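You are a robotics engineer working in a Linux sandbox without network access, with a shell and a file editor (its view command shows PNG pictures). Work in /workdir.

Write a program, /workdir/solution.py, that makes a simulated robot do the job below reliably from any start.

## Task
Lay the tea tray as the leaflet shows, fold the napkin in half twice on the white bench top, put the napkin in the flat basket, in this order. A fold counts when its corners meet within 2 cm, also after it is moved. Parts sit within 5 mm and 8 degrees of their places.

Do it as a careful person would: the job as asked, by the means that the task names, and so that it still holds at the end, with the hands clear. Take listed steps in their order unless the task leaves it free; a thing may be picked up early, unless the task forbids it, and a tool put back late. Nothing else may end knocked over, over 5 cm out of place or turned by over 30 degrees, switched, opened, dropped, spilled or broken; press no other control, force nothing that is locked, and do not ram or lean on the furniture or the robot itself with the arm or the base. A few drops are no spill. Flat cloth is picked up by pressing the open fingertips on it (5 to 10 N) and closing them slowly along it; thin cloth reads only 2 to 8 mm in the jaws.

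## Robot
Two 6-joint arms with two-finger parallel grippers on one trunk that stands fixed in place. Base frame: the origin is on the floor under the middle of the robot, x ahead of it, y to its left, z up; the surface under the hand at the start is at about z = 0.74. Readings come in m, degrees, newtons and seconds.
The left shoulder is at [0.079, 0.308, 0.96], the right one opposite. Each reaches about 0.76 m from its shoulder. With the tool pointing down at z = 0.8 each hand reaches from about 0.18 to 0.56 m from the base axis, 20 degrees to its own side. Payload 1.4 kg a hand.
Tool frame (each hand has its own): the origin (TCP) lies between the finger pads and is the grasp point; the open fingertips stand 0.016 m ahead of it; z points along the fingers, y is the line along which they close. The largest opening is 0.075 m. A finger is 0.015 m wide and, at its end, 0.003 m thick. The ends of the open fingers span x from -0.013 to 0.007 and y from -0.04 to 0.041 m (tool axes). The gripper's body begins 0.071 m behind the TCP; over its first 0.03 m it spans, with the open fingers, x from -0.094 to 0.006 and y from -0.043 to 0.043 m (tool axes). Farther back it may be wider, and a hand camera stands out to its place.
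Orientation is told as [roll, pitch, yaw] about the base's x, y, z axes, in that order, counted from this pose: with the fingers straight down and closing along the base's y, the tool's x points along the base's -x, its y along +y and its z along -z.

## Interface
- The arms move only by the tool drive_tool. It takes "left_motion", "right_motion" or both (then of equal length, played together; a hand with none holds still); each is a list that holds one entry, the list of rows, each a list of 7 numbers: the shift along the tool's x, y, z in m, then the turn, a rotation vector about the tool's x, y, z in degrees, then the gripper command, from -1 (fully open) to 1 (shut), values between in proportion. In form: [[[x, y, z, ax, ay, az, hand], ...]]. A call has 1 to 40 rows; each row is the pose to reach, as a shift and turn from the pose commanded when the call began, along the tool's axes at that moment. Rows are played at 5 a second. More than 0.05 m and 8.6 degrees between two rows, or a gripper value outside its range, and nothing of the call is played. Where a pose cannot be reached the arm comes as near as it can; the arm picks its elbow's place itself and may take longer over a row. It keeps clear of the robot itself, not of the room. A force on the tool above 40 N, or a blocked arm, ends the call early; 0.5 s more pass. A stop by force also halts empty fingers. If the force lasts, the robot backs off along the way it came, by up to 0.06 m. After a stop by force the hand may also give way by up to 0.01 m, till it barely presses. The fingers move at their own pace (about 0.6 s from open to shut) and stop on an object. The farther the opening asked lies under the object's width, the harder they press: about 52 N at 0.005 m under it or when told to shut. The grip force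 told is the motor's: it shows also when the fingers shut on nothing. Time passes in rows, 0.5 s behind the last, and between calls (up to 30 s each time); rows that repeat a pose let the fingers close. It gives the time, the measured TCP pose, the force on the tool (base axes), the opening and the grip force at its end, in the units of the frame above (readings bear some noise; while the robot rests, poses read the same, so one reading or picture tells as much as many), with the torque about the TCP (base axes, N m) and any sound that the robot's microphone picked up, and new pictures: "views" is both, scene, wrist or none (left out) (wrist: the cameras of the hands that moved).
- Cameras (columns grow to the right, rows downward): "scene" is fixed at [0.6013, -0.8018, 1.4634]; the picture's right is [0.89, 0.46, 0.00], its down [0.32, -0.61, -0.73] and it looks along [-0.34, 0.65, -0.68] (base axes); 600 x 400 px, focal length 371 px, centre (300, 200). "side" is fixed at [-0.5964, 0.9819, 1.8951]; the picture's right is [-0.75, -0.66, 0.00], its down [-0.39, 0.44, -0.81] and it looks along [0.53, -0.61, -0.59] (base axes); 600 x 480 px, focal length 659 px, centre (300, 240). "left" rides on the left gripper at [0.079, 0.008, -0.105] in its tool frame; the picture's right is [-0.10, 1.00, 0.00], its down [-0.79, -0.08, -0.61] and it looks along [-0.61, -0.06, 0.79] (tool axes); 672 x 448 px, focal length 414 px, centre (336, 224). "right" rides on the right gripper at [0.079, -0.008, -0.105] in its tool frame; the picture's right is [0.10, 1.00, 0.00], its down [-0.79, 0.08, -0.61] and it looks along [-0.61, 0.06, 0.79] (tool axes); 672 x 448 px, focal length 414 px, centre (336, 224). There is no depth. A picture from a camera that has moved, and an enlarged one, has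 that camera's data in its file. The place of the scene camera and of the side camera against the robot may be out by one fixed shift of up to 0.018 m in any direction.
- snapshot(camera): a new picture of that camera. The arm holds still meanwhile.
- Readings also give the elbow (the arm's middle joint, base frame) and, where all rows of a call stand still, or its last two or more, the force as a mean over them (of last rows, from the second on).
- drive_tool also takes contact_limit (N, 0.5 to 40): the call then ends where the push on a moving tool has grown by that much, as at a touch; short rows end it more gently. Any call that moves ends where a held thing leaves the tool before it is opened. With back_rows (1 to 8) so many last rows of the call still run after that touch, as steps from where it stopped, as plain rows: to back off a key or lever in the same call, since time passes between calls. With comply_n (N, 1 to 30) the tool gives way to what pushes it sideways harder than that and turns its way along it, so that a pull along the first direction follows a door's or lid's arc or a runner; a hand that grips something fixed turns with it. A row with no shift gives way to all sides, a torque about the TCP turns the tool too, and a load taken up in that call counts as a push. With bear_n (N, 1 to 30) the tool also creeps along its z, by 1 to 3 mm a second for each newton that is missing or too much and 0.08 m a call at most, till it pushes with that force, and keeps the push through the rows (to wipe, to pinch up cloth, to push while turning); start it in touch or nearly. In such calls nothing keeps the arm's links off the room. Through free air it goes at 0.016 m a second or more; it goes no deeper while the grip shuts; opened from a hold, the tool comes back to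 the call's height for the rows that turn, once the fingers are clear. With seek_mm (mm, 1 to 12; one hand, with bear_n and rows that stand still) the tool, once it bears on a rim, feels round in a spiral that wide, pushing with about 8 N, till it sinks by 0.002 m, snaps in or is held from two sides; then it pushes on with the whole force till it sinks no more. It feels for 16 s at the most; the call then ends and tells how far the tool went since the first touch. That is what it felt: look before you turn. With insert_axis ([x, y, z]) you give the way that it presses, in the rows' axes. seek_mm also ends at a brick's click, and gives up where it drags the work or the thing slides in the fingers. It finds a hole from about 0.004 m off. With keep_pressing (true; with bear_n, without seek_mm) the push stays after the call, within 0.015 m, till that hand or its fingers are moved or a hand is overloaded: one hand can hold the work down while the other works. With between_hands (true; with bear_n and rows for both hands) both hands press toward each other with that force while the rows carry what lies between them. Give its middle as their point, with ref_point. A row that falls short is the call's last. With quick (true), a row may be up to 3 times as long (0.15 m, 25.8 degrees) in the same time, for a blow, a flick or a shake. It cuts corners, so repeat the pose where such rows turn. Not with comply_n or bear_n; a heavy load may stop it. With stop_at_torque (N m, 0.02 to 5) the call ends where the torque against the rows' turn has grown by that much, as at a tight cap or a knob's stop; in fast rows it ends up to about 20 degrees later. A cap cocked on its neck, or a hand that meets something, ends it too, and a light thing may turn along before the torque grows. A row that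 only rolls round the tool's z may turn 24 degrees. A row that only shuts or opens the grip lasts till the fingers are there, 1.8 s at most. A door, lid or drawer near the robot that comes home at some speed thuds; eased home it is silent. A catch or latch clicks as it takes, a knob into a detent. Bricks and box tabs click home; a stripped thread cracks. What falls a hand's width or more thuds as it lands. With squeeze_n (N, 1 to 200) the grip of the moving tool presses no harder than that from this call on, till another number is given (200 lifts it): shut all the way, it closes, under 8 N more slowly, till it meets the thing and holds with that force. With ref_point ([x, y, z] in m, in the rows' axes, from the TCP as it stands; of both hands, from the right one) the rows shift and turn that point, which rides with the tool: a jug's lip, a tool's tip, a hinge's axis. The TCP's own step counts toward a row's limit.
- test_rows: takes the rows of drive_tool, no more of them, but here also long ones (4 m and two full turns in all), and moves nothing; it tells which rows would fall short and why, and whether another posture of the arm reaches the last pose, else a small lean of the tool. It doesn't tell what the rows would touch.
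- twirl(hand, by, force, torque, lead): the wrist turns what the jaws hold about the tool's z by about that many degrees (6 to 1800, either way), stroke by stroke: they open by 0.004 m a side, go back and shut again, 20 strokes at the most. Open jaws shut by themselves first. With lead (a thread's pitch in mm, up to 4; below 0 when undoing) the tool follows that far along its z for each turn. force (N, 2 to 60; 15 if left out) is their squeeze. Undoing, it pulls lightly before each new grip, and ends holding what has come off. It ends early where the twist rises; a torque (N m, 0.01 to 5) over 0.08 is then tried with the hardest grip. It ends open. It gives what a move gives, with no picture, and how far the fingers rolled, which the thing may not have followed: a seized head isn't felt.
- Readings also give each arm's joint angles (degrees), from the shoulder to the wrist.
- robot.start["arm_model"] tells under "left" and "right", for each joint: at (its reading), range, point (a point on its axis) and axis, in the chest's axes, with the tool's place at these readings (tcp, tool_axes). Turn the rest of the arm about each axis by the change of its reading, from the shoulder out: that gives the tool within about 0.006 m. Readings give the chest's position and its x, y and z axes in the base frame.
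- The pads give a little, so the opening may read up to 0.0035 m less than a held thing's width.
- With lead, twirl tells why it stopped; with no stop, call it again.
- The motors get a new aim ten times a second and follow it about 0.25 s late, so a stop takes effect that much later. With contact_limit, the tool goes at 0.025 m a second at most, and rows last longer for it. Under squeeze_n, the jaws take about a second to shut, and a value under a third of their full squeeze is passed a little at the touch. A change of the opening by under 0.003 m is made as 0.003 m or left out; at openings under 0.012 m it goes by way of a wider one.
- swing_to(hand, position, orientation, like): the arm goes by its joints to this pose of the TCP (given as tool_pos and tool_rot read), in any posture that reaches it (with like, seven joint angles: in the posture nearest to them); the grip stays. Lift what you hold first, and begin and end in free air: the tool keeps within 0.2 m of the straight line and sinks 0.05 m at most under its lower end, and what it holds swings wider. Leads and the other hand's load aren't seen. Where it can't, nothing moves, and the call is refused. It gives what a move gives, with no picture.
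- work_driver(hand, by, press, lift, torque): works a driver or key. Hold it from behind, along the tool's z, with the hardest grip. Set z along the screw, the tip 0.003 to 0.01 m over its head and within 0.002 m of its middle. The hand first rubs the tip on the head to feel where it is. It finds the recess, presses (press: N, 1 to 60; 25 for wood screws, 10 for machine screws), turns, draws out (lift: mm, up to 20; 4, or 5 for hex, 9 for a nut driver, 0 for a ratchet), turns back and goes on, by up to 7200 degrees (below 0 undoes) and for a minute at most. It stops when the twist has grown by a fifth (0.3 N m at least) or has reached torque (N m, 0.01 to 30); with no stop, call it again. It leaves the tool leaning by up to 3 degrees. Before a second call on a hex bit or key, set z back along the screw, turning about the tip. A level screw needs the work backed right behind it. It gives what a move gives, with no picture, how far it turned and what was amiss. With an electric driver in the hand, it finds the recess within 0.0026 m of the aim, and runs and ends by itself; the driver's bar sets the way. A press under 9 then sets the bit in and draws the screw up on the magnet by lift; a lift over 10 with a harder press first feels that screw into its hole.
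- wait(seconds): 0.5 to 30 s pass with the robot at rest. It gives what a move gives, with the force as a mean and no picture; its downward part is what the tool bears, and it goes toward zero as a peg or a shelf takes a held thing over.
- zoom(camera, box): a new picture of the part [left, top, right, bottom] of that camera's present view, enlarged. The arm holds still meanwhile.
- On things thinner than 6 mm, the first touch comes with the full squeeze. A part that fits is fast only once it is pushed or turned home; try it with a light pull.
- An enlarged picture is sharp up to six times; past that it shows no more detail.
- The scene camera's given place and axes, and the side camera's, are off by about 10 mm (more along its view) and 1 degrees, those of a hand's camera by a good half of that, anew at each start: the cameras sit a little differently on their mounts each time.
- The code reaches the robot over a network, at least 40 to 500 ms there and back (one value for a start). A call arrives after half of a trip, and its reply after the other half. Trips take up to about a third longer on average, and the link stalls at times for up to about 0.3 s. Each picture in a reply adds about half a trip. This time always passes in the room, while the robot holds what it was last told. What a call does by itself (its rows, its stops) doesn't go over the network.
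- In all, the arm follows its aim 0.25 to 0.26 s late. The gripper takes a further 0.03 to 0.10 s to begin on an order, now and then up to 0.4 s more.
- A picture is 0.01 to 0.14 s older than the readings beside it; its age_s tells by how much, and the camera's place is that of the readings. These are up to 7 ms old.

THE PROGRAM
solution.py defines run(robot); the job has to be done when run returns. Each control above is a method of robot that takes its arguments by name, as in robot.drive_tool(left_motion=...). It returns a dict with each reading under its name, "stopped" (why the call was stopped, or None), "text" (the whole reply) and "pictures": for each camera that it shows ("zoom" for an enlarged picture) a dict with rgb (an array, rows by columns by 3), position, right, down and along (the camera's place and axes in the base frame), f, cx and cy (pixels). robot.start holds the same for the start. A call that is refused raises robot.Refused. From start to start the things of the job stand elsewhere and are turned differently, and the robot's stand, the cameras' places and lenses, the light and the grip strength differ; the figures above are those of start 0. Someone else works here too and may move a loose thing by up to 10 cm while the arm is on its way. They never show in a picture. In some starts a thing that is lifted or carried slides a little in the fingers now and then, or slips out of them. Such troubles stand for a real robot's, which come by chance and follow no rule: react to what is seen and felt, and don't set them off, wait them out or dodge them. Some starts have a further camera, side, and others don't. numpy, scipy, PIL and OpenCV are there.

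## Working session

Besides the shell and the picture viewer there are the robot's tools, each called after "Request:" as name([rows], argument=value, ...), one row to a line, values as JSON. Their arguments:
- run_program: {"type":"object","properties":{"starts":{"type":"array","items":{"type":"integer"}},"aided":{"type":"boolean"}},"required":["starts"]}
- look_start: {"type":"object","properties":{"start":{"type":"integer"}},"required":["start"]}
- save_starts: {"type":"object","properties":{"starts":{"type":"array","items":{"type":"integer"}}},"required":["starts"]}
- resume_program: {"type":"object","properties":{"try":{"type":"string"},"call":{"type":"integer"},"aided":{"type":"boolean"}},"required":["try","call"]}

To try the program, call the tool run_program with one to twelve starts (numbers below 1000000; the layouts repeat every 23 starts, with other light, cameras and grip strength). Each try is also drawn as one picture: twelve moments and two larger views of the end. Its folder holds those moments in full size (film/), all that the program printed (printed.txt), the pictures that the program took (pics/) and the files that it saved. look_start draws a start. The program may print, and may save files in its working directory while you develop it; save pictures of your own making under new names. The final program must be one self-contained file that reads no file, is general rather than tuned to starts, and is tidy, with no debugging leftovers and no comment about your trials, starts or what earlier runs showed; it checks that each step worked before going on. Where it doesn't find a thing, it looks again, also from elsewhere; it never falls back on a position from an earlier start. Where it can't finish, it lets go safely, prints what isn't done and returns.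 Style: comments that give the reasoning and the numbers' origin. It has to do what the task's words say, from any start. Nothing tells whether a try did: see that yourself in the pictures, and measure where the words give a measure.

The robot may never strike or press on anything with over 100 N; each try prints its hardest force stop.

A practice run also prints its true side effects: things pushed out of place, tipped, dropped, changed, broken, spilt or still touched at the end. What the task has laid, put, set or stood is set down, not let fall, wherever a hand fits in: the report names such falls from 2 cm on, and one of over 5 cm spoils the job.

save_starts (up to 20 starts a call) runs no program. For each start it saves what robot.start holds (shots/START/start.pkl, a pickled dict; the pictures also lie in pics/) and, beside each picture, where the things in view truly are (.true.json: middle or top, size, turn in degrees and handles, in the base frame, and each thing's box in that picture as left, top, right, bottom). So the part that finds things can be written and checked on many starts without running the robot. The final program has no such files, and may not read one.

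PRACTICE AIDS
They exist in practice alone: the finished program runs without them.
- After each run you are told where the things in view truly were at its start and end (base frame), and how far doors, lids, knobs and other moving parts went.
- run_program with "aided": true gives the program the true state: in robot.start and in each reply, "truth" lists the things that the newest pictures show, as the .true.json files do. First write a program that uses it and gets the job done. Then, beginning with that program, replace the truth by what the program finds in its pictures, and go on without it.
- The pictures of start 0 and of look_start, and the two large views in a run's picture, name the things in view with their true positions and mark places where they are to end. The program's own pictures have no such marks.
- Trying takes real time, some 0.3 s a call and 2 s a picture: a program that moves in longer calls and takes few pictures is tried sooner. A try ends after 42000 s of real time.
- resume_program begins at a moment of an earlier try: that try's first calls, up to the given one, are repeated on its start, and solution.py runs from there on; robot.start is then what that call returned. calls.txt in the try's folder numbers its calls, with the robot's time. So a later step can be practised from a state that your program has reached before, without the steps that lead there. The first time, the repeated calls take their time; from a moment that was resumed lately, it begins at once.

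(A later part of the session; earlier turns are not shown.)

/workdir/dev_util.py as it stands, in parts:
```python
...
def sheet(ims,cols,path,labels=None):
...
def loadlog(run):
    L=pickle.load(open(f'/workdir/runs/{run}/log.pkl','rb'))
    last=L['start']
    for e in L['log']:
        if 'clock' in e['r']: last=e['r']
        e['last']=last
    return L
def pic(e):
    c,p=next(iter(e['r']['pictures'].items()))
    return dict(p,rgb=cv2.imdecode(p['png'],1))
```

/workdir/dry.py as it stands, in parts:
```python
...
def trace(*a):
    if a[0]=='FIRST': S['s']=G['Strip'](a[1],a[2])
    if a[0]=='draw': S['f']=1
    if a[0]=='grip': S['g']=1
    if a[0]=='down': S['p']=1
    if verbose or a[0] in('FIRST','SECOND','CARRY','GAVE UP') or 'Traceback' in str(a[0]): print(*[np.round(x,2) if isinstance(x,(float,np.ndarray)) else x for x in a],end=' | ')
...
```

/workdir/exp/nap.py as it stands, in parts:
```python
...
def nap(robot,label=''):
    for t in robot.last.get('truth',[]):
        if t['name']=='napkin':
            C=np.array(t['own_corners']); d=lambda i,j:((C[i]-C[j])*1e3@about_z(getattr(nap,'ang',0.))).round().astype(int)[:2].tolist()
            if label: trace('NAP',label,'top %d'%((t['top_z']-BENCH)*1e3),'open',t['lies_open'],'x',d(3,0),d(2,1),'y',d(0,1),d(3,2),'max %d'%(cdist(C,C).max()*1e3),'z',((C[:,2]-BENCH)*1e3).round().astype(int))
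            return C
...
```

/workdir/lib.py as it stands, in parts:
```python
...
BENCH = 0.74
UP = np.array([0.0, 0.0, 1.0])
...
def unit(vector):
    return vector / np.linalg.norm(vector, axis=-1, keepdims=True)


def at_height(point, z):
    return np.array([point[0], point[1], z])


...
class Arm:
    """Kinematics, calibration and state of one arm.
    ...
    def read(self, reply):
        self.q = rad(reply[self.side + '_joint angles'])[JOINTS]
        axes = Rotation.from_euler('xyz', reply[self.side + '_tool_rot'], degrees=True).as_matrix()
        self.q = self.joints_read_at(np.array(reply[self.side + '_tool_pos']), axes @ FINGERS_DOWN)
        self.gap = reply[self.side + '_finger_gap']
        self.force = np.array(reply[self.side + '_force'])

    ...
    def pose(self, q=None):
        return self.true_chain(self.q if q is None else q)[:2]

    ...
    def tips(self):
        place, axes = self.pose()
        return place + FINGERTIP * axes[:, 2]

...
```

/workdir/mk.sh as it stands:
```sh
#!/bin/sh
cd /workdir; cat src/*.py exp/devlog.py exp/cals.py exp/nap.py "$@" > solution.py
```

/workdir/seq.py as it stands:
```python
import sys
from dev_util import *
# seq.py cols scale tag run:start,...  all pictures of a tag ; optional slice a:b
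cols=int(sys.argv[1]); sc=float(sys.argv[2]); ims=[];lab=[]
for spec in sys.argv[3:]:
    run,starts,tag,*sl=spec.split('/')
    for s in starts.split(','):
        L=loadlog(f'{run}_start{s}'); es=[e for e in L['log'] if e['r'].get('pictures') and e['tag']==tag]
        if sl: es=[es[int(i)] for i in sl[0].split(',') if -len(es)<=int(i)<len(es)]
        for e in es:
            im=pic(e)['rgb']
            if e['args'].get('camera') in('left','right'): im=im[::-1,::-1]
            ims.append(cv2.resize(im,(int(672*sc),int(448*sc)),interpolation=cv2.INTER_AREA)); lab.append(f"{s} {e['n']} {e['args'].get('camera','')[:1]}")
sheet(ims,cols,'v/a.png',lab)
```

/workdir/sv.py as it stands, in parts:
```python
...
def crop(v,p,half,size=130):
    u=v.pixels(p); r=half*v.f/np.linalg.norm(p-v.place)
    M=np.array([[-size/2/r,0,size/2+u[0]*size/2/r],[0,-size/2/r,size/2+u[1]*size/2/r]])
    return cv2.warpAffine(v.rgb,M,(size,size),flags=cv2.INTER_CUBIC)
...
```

View /workdir/v/a.png

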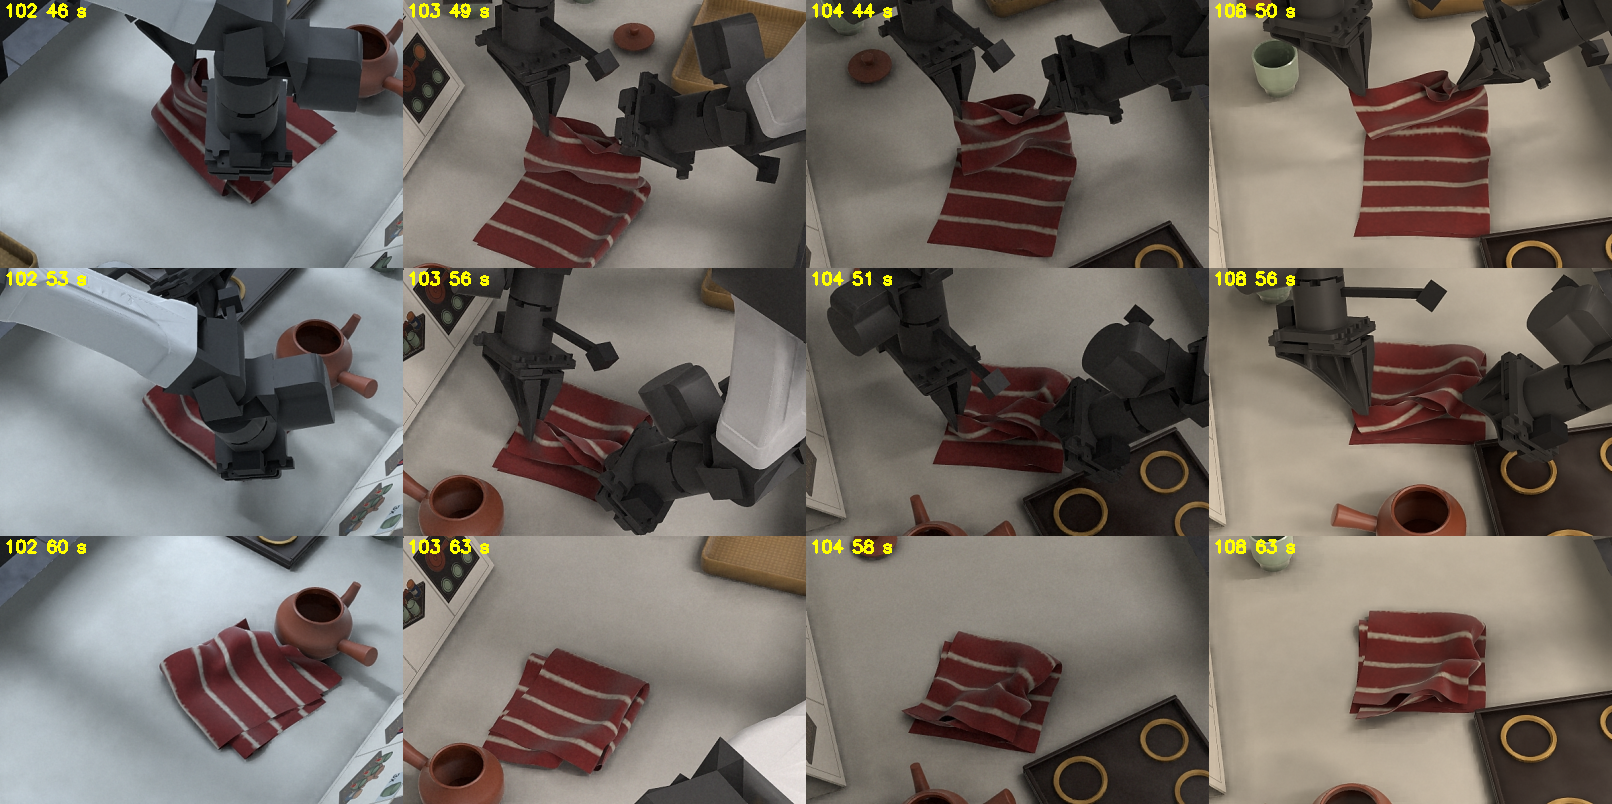

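```bash
cd /workdir && cat > t58.py <<'E'
# t58.py RUN/start/a/b : tips of both hands and corners in the flap frame per call
import sys; from dev_util import *; from lib import *
exec(open('exp/cals.py').read())
for spec in sys.argv[1:]:
    run,n,a,b=spec.split('/'); L=loadlog(f'{run}_start{n}'); arms=[Arm(L['start'],s) for s in('left','right')]
    for x in arms: x.offset,x.shift,x.mount,x.mount_axes=L['cal'][x.side]
    k=int([l for l in open(f'runs/{run}_start{n}/trace.txt') if ' F1 ' in l][0].split()[0])
    nap=lambda r:np.array([t for t in r['truth'] if t['name']=='napkin'][0]['own_corners'])
    C=nap(L['log'][k-1]['last']); u=unit(at_height(C[[0,3]].mean(0)-C[[1,2]].mean(0),0)); v=np.cross(u,UP); O=at_height(C.mean(0)-.148*v-.152*u,BENCH); F=np.c_[u,v,UP]*1e3
    s=lambda p:str(((p-O)@F).round().astype(int).tolist()).replace(' ','')
    print('==',n)
    for e in L['log'][int(a)-1:int(b)]:
        r=e['r']
        if 'clock' not in r: continue
        for x in arms: x.read(r)
        C=nap(r); print(e['n'],''.join(k[0] for k in e['args'] if 'motion' in k),*[s(x.tips())+'%.0f f%s'%(x.gap*1e3,str(x.force.round().astype(int).tolist()).replace(' ','')) for x in arms],'|',*[s(C[i]) for i in(1,2,0)],(r['stopped'] or '')[:30])
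E
python3 t58.py 033/102/45/58 033/104/43/55
```

```text
== 102
45 lr [177,23,102]2 f[5,-3,-1] [168,115,88]2 f[-11,-6,-1] | [148,134,95] [144,139,94] [303,148,1] 
47 lr [254,23,51]2 f[2,0,-3] [246,118,31]2 f[0,-1,2] | [224,137,31] [221,143,29] [303,148,1] 
48 lr [256,22,49]2 f[1,-1,-2] [245,120,26]2 f[7,4,-3] | [224,137,24] [221,143,23] [303,148,1] 
49 lr [254,24,52]2 f[2,2,0] [251,124,34]2 f[-12,-6,0] | [230,141,34] [227,146,32] [304,147,1] 
50 lr [281,28,38]2 f[2,0,3] [283,125,21]2 f[-10,-6,2] | [262,142,21] [259,148,20] [331,150,1] 
51 lr [282,25,35]2 f[5,-1,4] [282,126,16]2 f[3,3,1] | [261,142,16] [259,148,15] [331,148,1] 
52 lr [281,25,35]2 f[7,1,-3] [281,126,15]2 f[-10,-4,3] | [261,142,15] [258,148,13] [332,147,1] 
54 l [273,11,28]30 f[-1,0,-4] [278,153,18]2 f[-6,-5,2] | [257,170,18] [254,176,17] [324,181,1] 
55 l [275,-42,53]30 f[4,1,-3] [278,153,18]2 f[-7,-4,1] | [257,170,18] [254,176,17] [324,182,1] 
56 r [275,-42,53]30 f[2,0,-3] [292,175,34]40 f[-12,-4,1] | [317,183,3] [357,181,3] [324,182,1] 
57 r [275,-43,53]30 f[3,0,-3] [310,186,64]40 f[0,0,-2] | [317,183,6] [357,182,6] [324,182,1] 
58 r [274,-43,53]30 f[3,0,-3] [-454,-46,270]75 f[-4,4,-5] | [317,183,6] [357,182,6] [324,182,1] 
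== 104
43 lr [174,25,106]2 f[5,-5,-3] [170,120,88]2 f[-10,-4,-2] | [152,135,91] [149,140,95] [293,156,1] 
45 lr [245,28,53]2 f[1,-1,3] [239,123,34]2 f[-4,-2,2] | [219,138,35] [215,143,39] [293,156,1] 
46 lr [243,26,52]2 f[3,-1,-2] [241,128,35]2 f[-1,0,-1] | [222,141,36] [219,146,39] [293,156,1] 
47 lr [243,24,50]2 f[2,0,2] [240,128,35]2 f[-9,-2,-1] | [222,140,36] [217,145,39] [293,156,1] 
48 lr [273,26,33]2 f[2,0,2] [269,128,14]2 f[-10,-4,1] | [249,142,15] [245,147,18] [311,152,1] 
49 lr [271,26,34]2 f[2,0,1] [269,130,15]2 f[-7,-3,1] | [250,143,15] [246,148,19] [313,153,1] 
50 lr [270,24,33]2 f[4,0,1] [269,130,14]2 f[-5,0,2] | [250,143,15] [246,148,18] [313,153,1] 
52 l [265,17,27]30 f[0,0,-3] [272,151,15]2 f[-6,-2,0] | [251,165,16] [247,169,19] [312,180,1] 
53 l [263,-36,53]30 f[2,-1,-3] [273,152,15]2 f[-5,-2,1] | [252,166,16] [247,170,19] [312,181,1] 
54 r [263,-36,53]30 f[2,0,-3] [285,171,14]40 f[12,6,-2] | [287,180,13] [287,189,12] [313,181,1] 
55 r [263,-36,53]30 f[2,0,-2] [308,184,62]40 f[-4,-3,-1] | [294,182,12] [292,191,11] [315,181,1] 
```

```bash
cd /workdir && python3 seq.py 3 0.85 033/104/flip 033/104/down 033/104/packet 033/108/flip 033/108/down 033/108/packet 033/104/enter 033/104/grip 033/108/grip
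```

```text
(no output)
```

View /workdir/v/a.png

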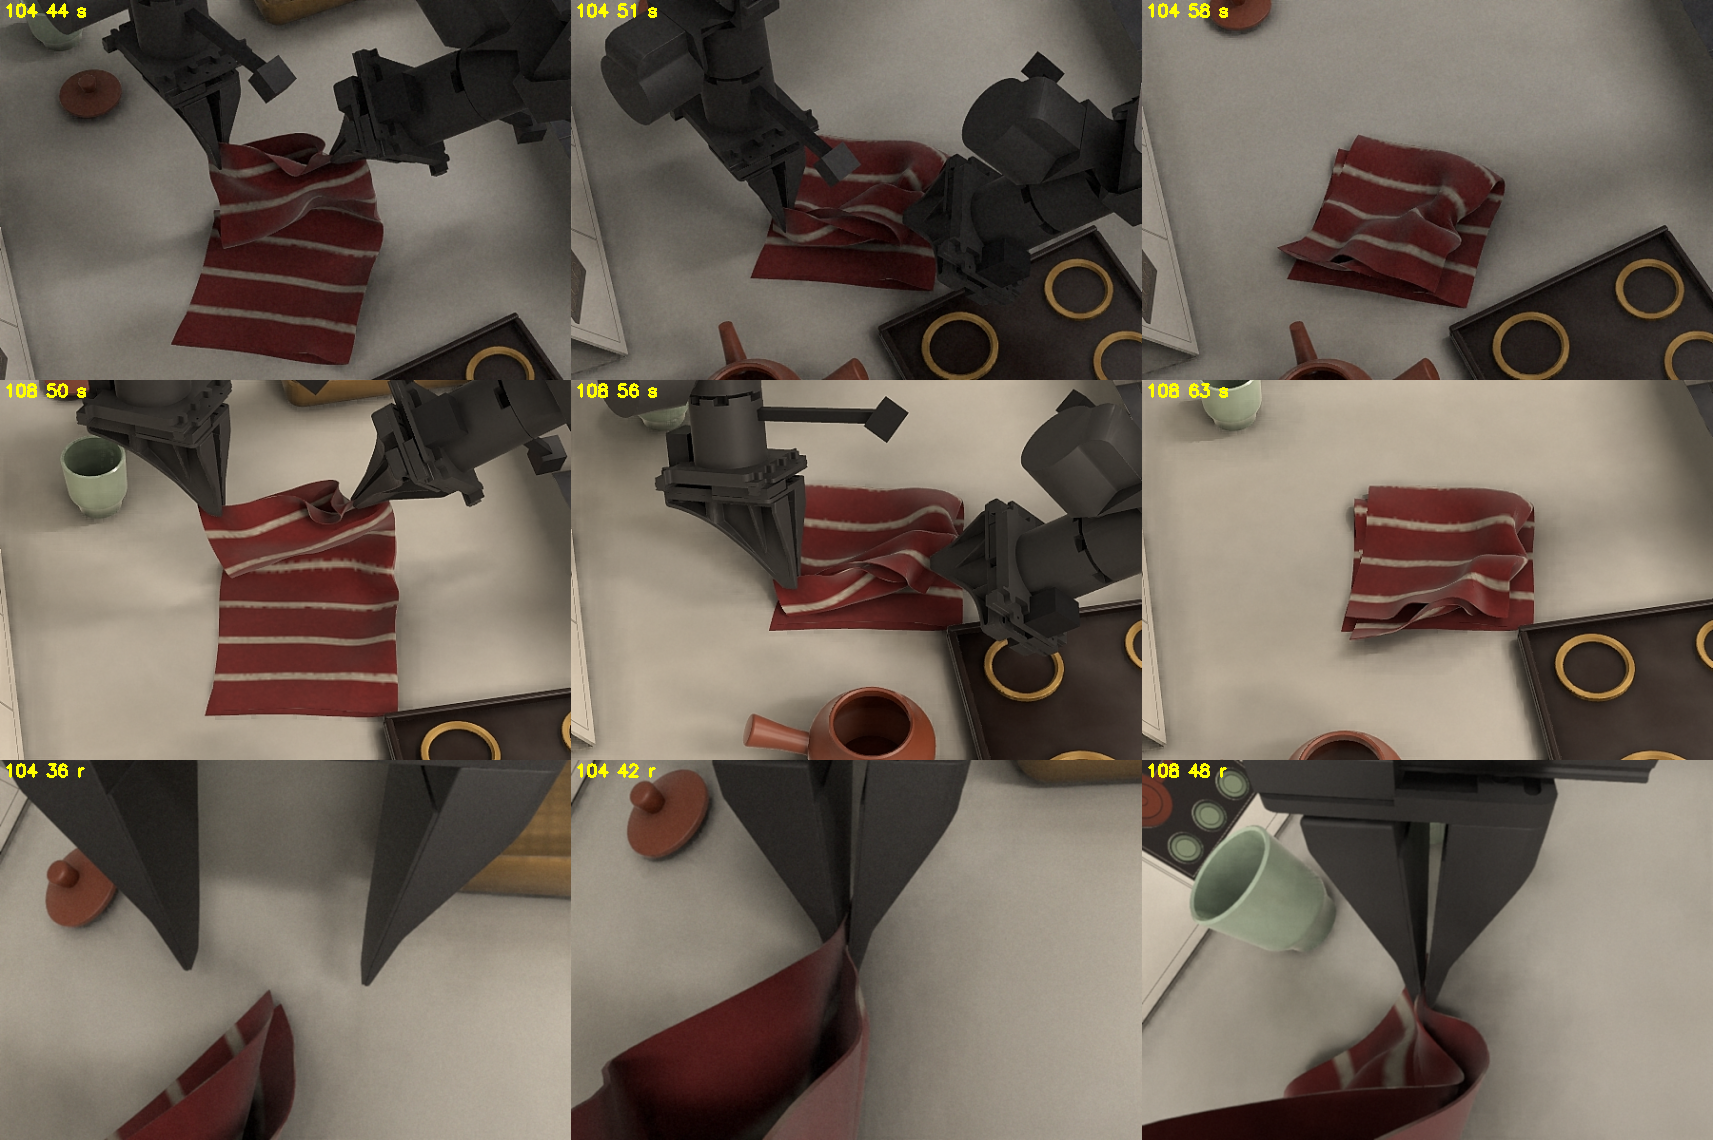

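```bash
cd /workdir && cat > t59.py <<'E'
# corners in B's tool frame (from the tips) at traced labels
import sys; from dev_util import *; from lib import *
run=sys.argv[1]
for n in sys.argv[2].split(','):
    L=loadlog(f'{run}_start{n}'); H=Arm(L['start'],'right'); H.offset,H.shift,H.mount,H.mount_axes=L['cal']['right']; out=[]
    for l in open(f'runs/{run}_start{n}/trace.txt'):
        w=l.split()
        if len(w)>1 and w[1] in sys.argv[3].split(','):
            r=L['log'][int(w[0])-1]['last']; H.read(r); C=np.array([t for t in r['truth'] if t['name']=='napkin'][0]['own_corners'])
            out+=[w[1]]+[str(((C[i]-H.tips())@H.pose()[1]*1e3).round().astype(int).tolist()).replace(' ','') for i in(1,2)]
    print(n,*out)
E
python3 t59.py 033 100,101,102,103,104,108,11 in,grip,top,down
```

```text
100 in [-25,-12,-10] [-26,-16,-28] grip [-24,-1,-15] [-26,0,-33] top [-26,-2,-12] [-23,-1,-31] down [-24,-2,-12] [-14,-1,-31]
101 in [-12,-14,-8] [-20,-13,-15] grip [-18,4,-27] [-26,5,-36] top [-23,1,-29] [-29,3,-38] down [-20,1,-28] [-25,2,-37]
102 in [-26,-3,-10] [-31,5,-13] grip [-24,7,-11] [-30,8,-12] top [-26,2,-11] [-33,4,-11] down [-24,1,-11] [-30,3,-11]
103 in [-23,-16,-13] [-30,-12,-18] grip [-23,3,-26] [-31,4,-31] top [-23,-1,-27] [-28,0,-30] down [-22,-1,-25] [-22,0,-31]
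104 in [-21,-22,-5] [-28,-16,-7] grip [-22,-1,-11] [-27,0,-15] top [-23,0,-6] [-28,2,-11] down [-23,-3,-4] [-28,-1,-8]
108 in [-16,-20,2] [-22,-15,1] grip [-13,4,-2] [-20,4,-7] top [-15,0,-1] [-21,-1,-6] down [-15,-1,-3] [-21,-1,-8]
11 in [-14,-24,-10] [-22,-17,-14] grip [1,4,-4] [-25,4,-31] top [-2,-2,-6] [-24,-1,-33] down [-2,-1,-6] [-21,1,-31]
```

```bash
cd /workdir && cat > crop.py <<'E'
# crop.py cols scale box spec...   (box as fractions l,t,r,b)
import sys
from dev_util import *
cols=int(sys.argv[1]); sc=float(sys.argv[2]); l,t,r,b=map(float,sys.argv[3].split(',')); ims=[];lab=[]
for spec in sys.argv[4:]:
    run,starts,tag,*sl=spec.split('/')
    for s in starts.split(','):
        L=loadlog(f'{run}_start{s}'); es=[e for e in L['log'] if e['r'].get('pictures') and e['tag']==tag]
        if sl: es=[es[int(i)] for i in sl[0].split(',') if -len(es)<=int(i)<len(es)]
        for e in es:
            im=pic(e)['rgb']
            if e['args'].get('camera') in('left','right'): im=im[::-1,::-1]
            im=cv2.resize(im,(672,448),interpolation=cv2.INTER_AREA) if sc<1 else cv2.resize(im,(int(672*sc),int(448*sc)),interpolation=cv2.INTER_CUBIC)
            h,w=im.shape[:2]; im=im[int(t*h):int(b*h),int(l*w):int(r*w)]
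            if sc<1: im=cv2.resize(im,None,fx=sc,fy=sc,interpolation=cv2.INTER_AREA)
            ims.append(np.clip(255*(im/255.)**.7,0,255).astype(np.uint8)); lab.append(f"{s} {e['n']} {tag}")
sheet(ims,cols,'v/a.png',lab)
E
python3 crop.py 3 1.5 .25,.2,.8,.85 033/102,103,11/packet 033/102,103,11/basket
```

```text
(no output)
```

View /workdir/v/a.png

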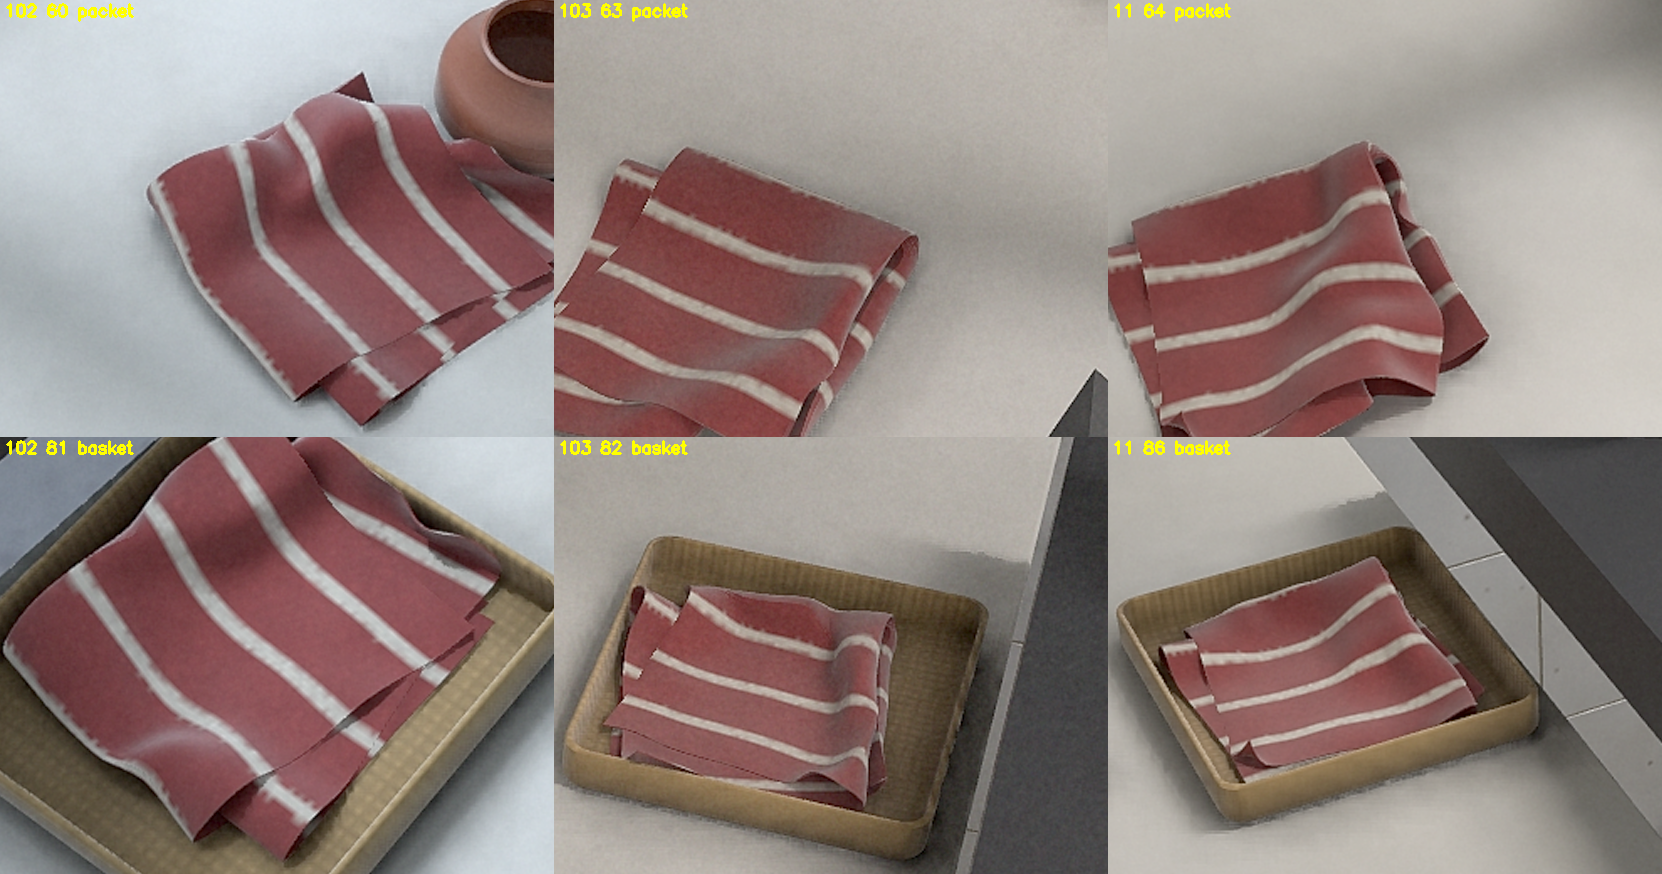

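```bash
cd /workdir
grep -h touch runs/033_start*/trace.txt | tr '\n' ';'; echo; python3 t58.py 033/111/27/34 033/104/26/30; python3 - <<'E'
from dev_util import *
for n,k in(('111',22),('104',21),('102',21),('103',20),('11',21),('108',21),('100',21),('101',21),('20',21)):
    L=loadlog('033_start'+n); t=[t for t in L['log'][k-1]['last']['truth'] if t['name']=='napkin'][0]; print(n,round((t['top_z']-.74)*1e3),end='; ')
print(t)
E
```

```text
28 touch left 4.6 8.8;69 touch right -2.6 3.6;28 touch left 5.2 5.6;26 touch left 5.9 9.2;65 touch right -0.8 3.6;26 touch left 3.0 4.7;68 touch right -2.9 3.3;25 touch left 5.8 8.7;64 touch right 1.6 5.3;28 touch left 6.9 8.2;69 touch right 0.7 3.5;28 touch left 3.9 6.5;69 touch right -1.3 4.0;29 touch left 6.7 9.0;26 touch left 5.2 7.3;
== 111
27 l [20,-8,16]40 f[1,-1,2] [-389,-82,266]75 f[0,2,-2] | [2,146,1] [0,150,2] [304,150,1] 
28 l [19,-10,16]40 f[-2,6,1] [-389,-82,266]75 f[-1,4,-2] | [2,146,1] [0,150,2] [304,150,1] 
29 l [20,-9,14]40 f[-1,1,9] [-389,-82,266]75 f[-1,2,-1] | [2,146,1] [0,150,2] [304,150,1] 
30 l [20,12,19]40 f[0,-1,2] [-389,-82,266]75 f[-1,3,-3] | [2,146,1] [0,150,2] [304,150,1] 
31 l [19,11,17]40 f[1,1,2] [-389,-82,266]75 f[-1,3,-3] | [2,146,1] [0,150,2] [304,150,1] 
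32 l [18,12,11]12 f[1,0,2] [-389,-82,267]75 f[-1,2,-3] | [2,146,1] [0,150,2] [304,150,1] 
33 l [18,12,9]0 f[0,0,0] [-389,-82,267]75 f[-1,2,-2] | [2,146,1] [0,150,2] [304,150,1] 
34 l [18,12,9]0 f[0,3,2] [-389,-82,267]75 f[-1,2,-2] | [2,146,1] [0,150,2] [304,150,1] 
== 104
26 l [22,10,14]40 f[-1,1,2] [-377,66,265]75 f[-1,3,-2] | [2,145,1] [1,151,2] [304,151,1] 
27 l [18,11,16]40 f[-1,3,0] [-377,66,265]75 f[-1,2,-2] | [2,145,1] [1,151,2] [304,151,1] 
28 l [17,11,9]12 f[0,2,1] [-377,66,265]75 f[-1,3,-4] | [2,145,1] [1,151,2] [304,151,1] 
29 l [16,11,9]2 f[0,0,1] [-377,66,265]75 f[-1,2,-1] | [2,146,1] [1,150,2] [304,151,1] 
30 l [16,12,9]2 f[0,2,1] [-377,66,265]75 f[-2,2,-2] | [2,146,1] [1,151,2] [304,151,1] 
111 19; 104 19; 102 19; 103 18; 11 18; 108 19; 100 30; 101 18; 20 19; {'name': 'napkin', 'centre': [0.494, -0.056, 0.742], 'corners': [[0.437, 0.096, 0.753], [0.402, -0.196, 0.755], [0.549, -0.214, 0.742], [0.581, 0.092, 0.741]], 'top_z': 0.759, 'own_corners': [[0.581, 0.092, 0.741], [0.543, -0.208, 0.741], [0.549, -0.214, 0.742], [0.582, 0.086, 0.741]], 'lies_open': 0.54}
```

```bash
cd /workdir && ls && wc -l src/*.py exp/*.py
```

```text
build.sh
cal1.py
cal2.py
cal3.py
cal4.py
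caldata.pkl
caldata2.pkl
crop.py
dev_util.py
dry.py
exp
fake.py
fing.pkl
fing.py
fr.py
lay.py
leaf.pkl
lib.py
mk.sh
pics
runs
seq.py
sh.py
shapes.pkl
shapeviews.pkl
shots
show.py
shp.py
shpfit.py
shut.py
solution.py
src
start0
stops.py
sv.py
t1.py
t10.py
t11.py
t12.py
t13.py
t14.py
t15.py
t16.py
t17.py
t18.py
t19.py
t2.py
t20.py
t21.py
t22.py
t23.py
t24.py
t25.py
t26.py
t27.py
t28.py
t29.py
t3.py
t30.py
t31.py
t32.py
t33.py
t34.py
t35.py
t36.py
t4.py
t40.py
t41.py
t42.py
t43.py
t44.py
t45.py
t46.py
t47.py
t48.py
t49.py
t5.py
t50.py
t51.py
t52.py
t53.py
t54.py
t55.py
t56.py
t57.py
t58.py
t59.py
t6.py
t7.py
t8.py
t9.py
tr.sh
v
    72 src/10_geometry.py
   147 src/20_arm.py
    94 src/25_body.py
   120 src/30_view.py
   243 src/35_calibrate.py
    98 src/40_shapes.py
   225 src/45_parts.py
    40 src/47_leaflet.py
   209 src/50_room.py
   113 src/60_survey.py
   385 src/70_tray.py
   144 src/80_napkin.py
    24 exp/a.py
    24 exp/b.py
    55 exp/base.py
    47 exp/c.py
     1 exp/cals.py
    40 exp/common.py
    19 exp/d.py
    26 exp/devlog.py
    30 exp/e.py
    22 exp/f.py
   115 exp/fold.py
    11 exp/g.py
   111 exp/grip.py
    87 exp/h.py
   106 exp/i.py
    39 exp/j.py
    87 exp/k.py
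    25 exp/kin.py
    11 exp/l.py
    98 exp/m.py
    58 exp/n.py
    30 exp/nap.py
    78 exp/o.py
    25 exp/p.py
   117 exp/pinch.py
    64 exp/q.py
    78 exp/r.py
    59 exp/s.py
   125 exp/t.py
    56 exp/tools.py
    84 exp/u.py
    12 exp/v.py
    45 exp/w.py
  3699 total
```

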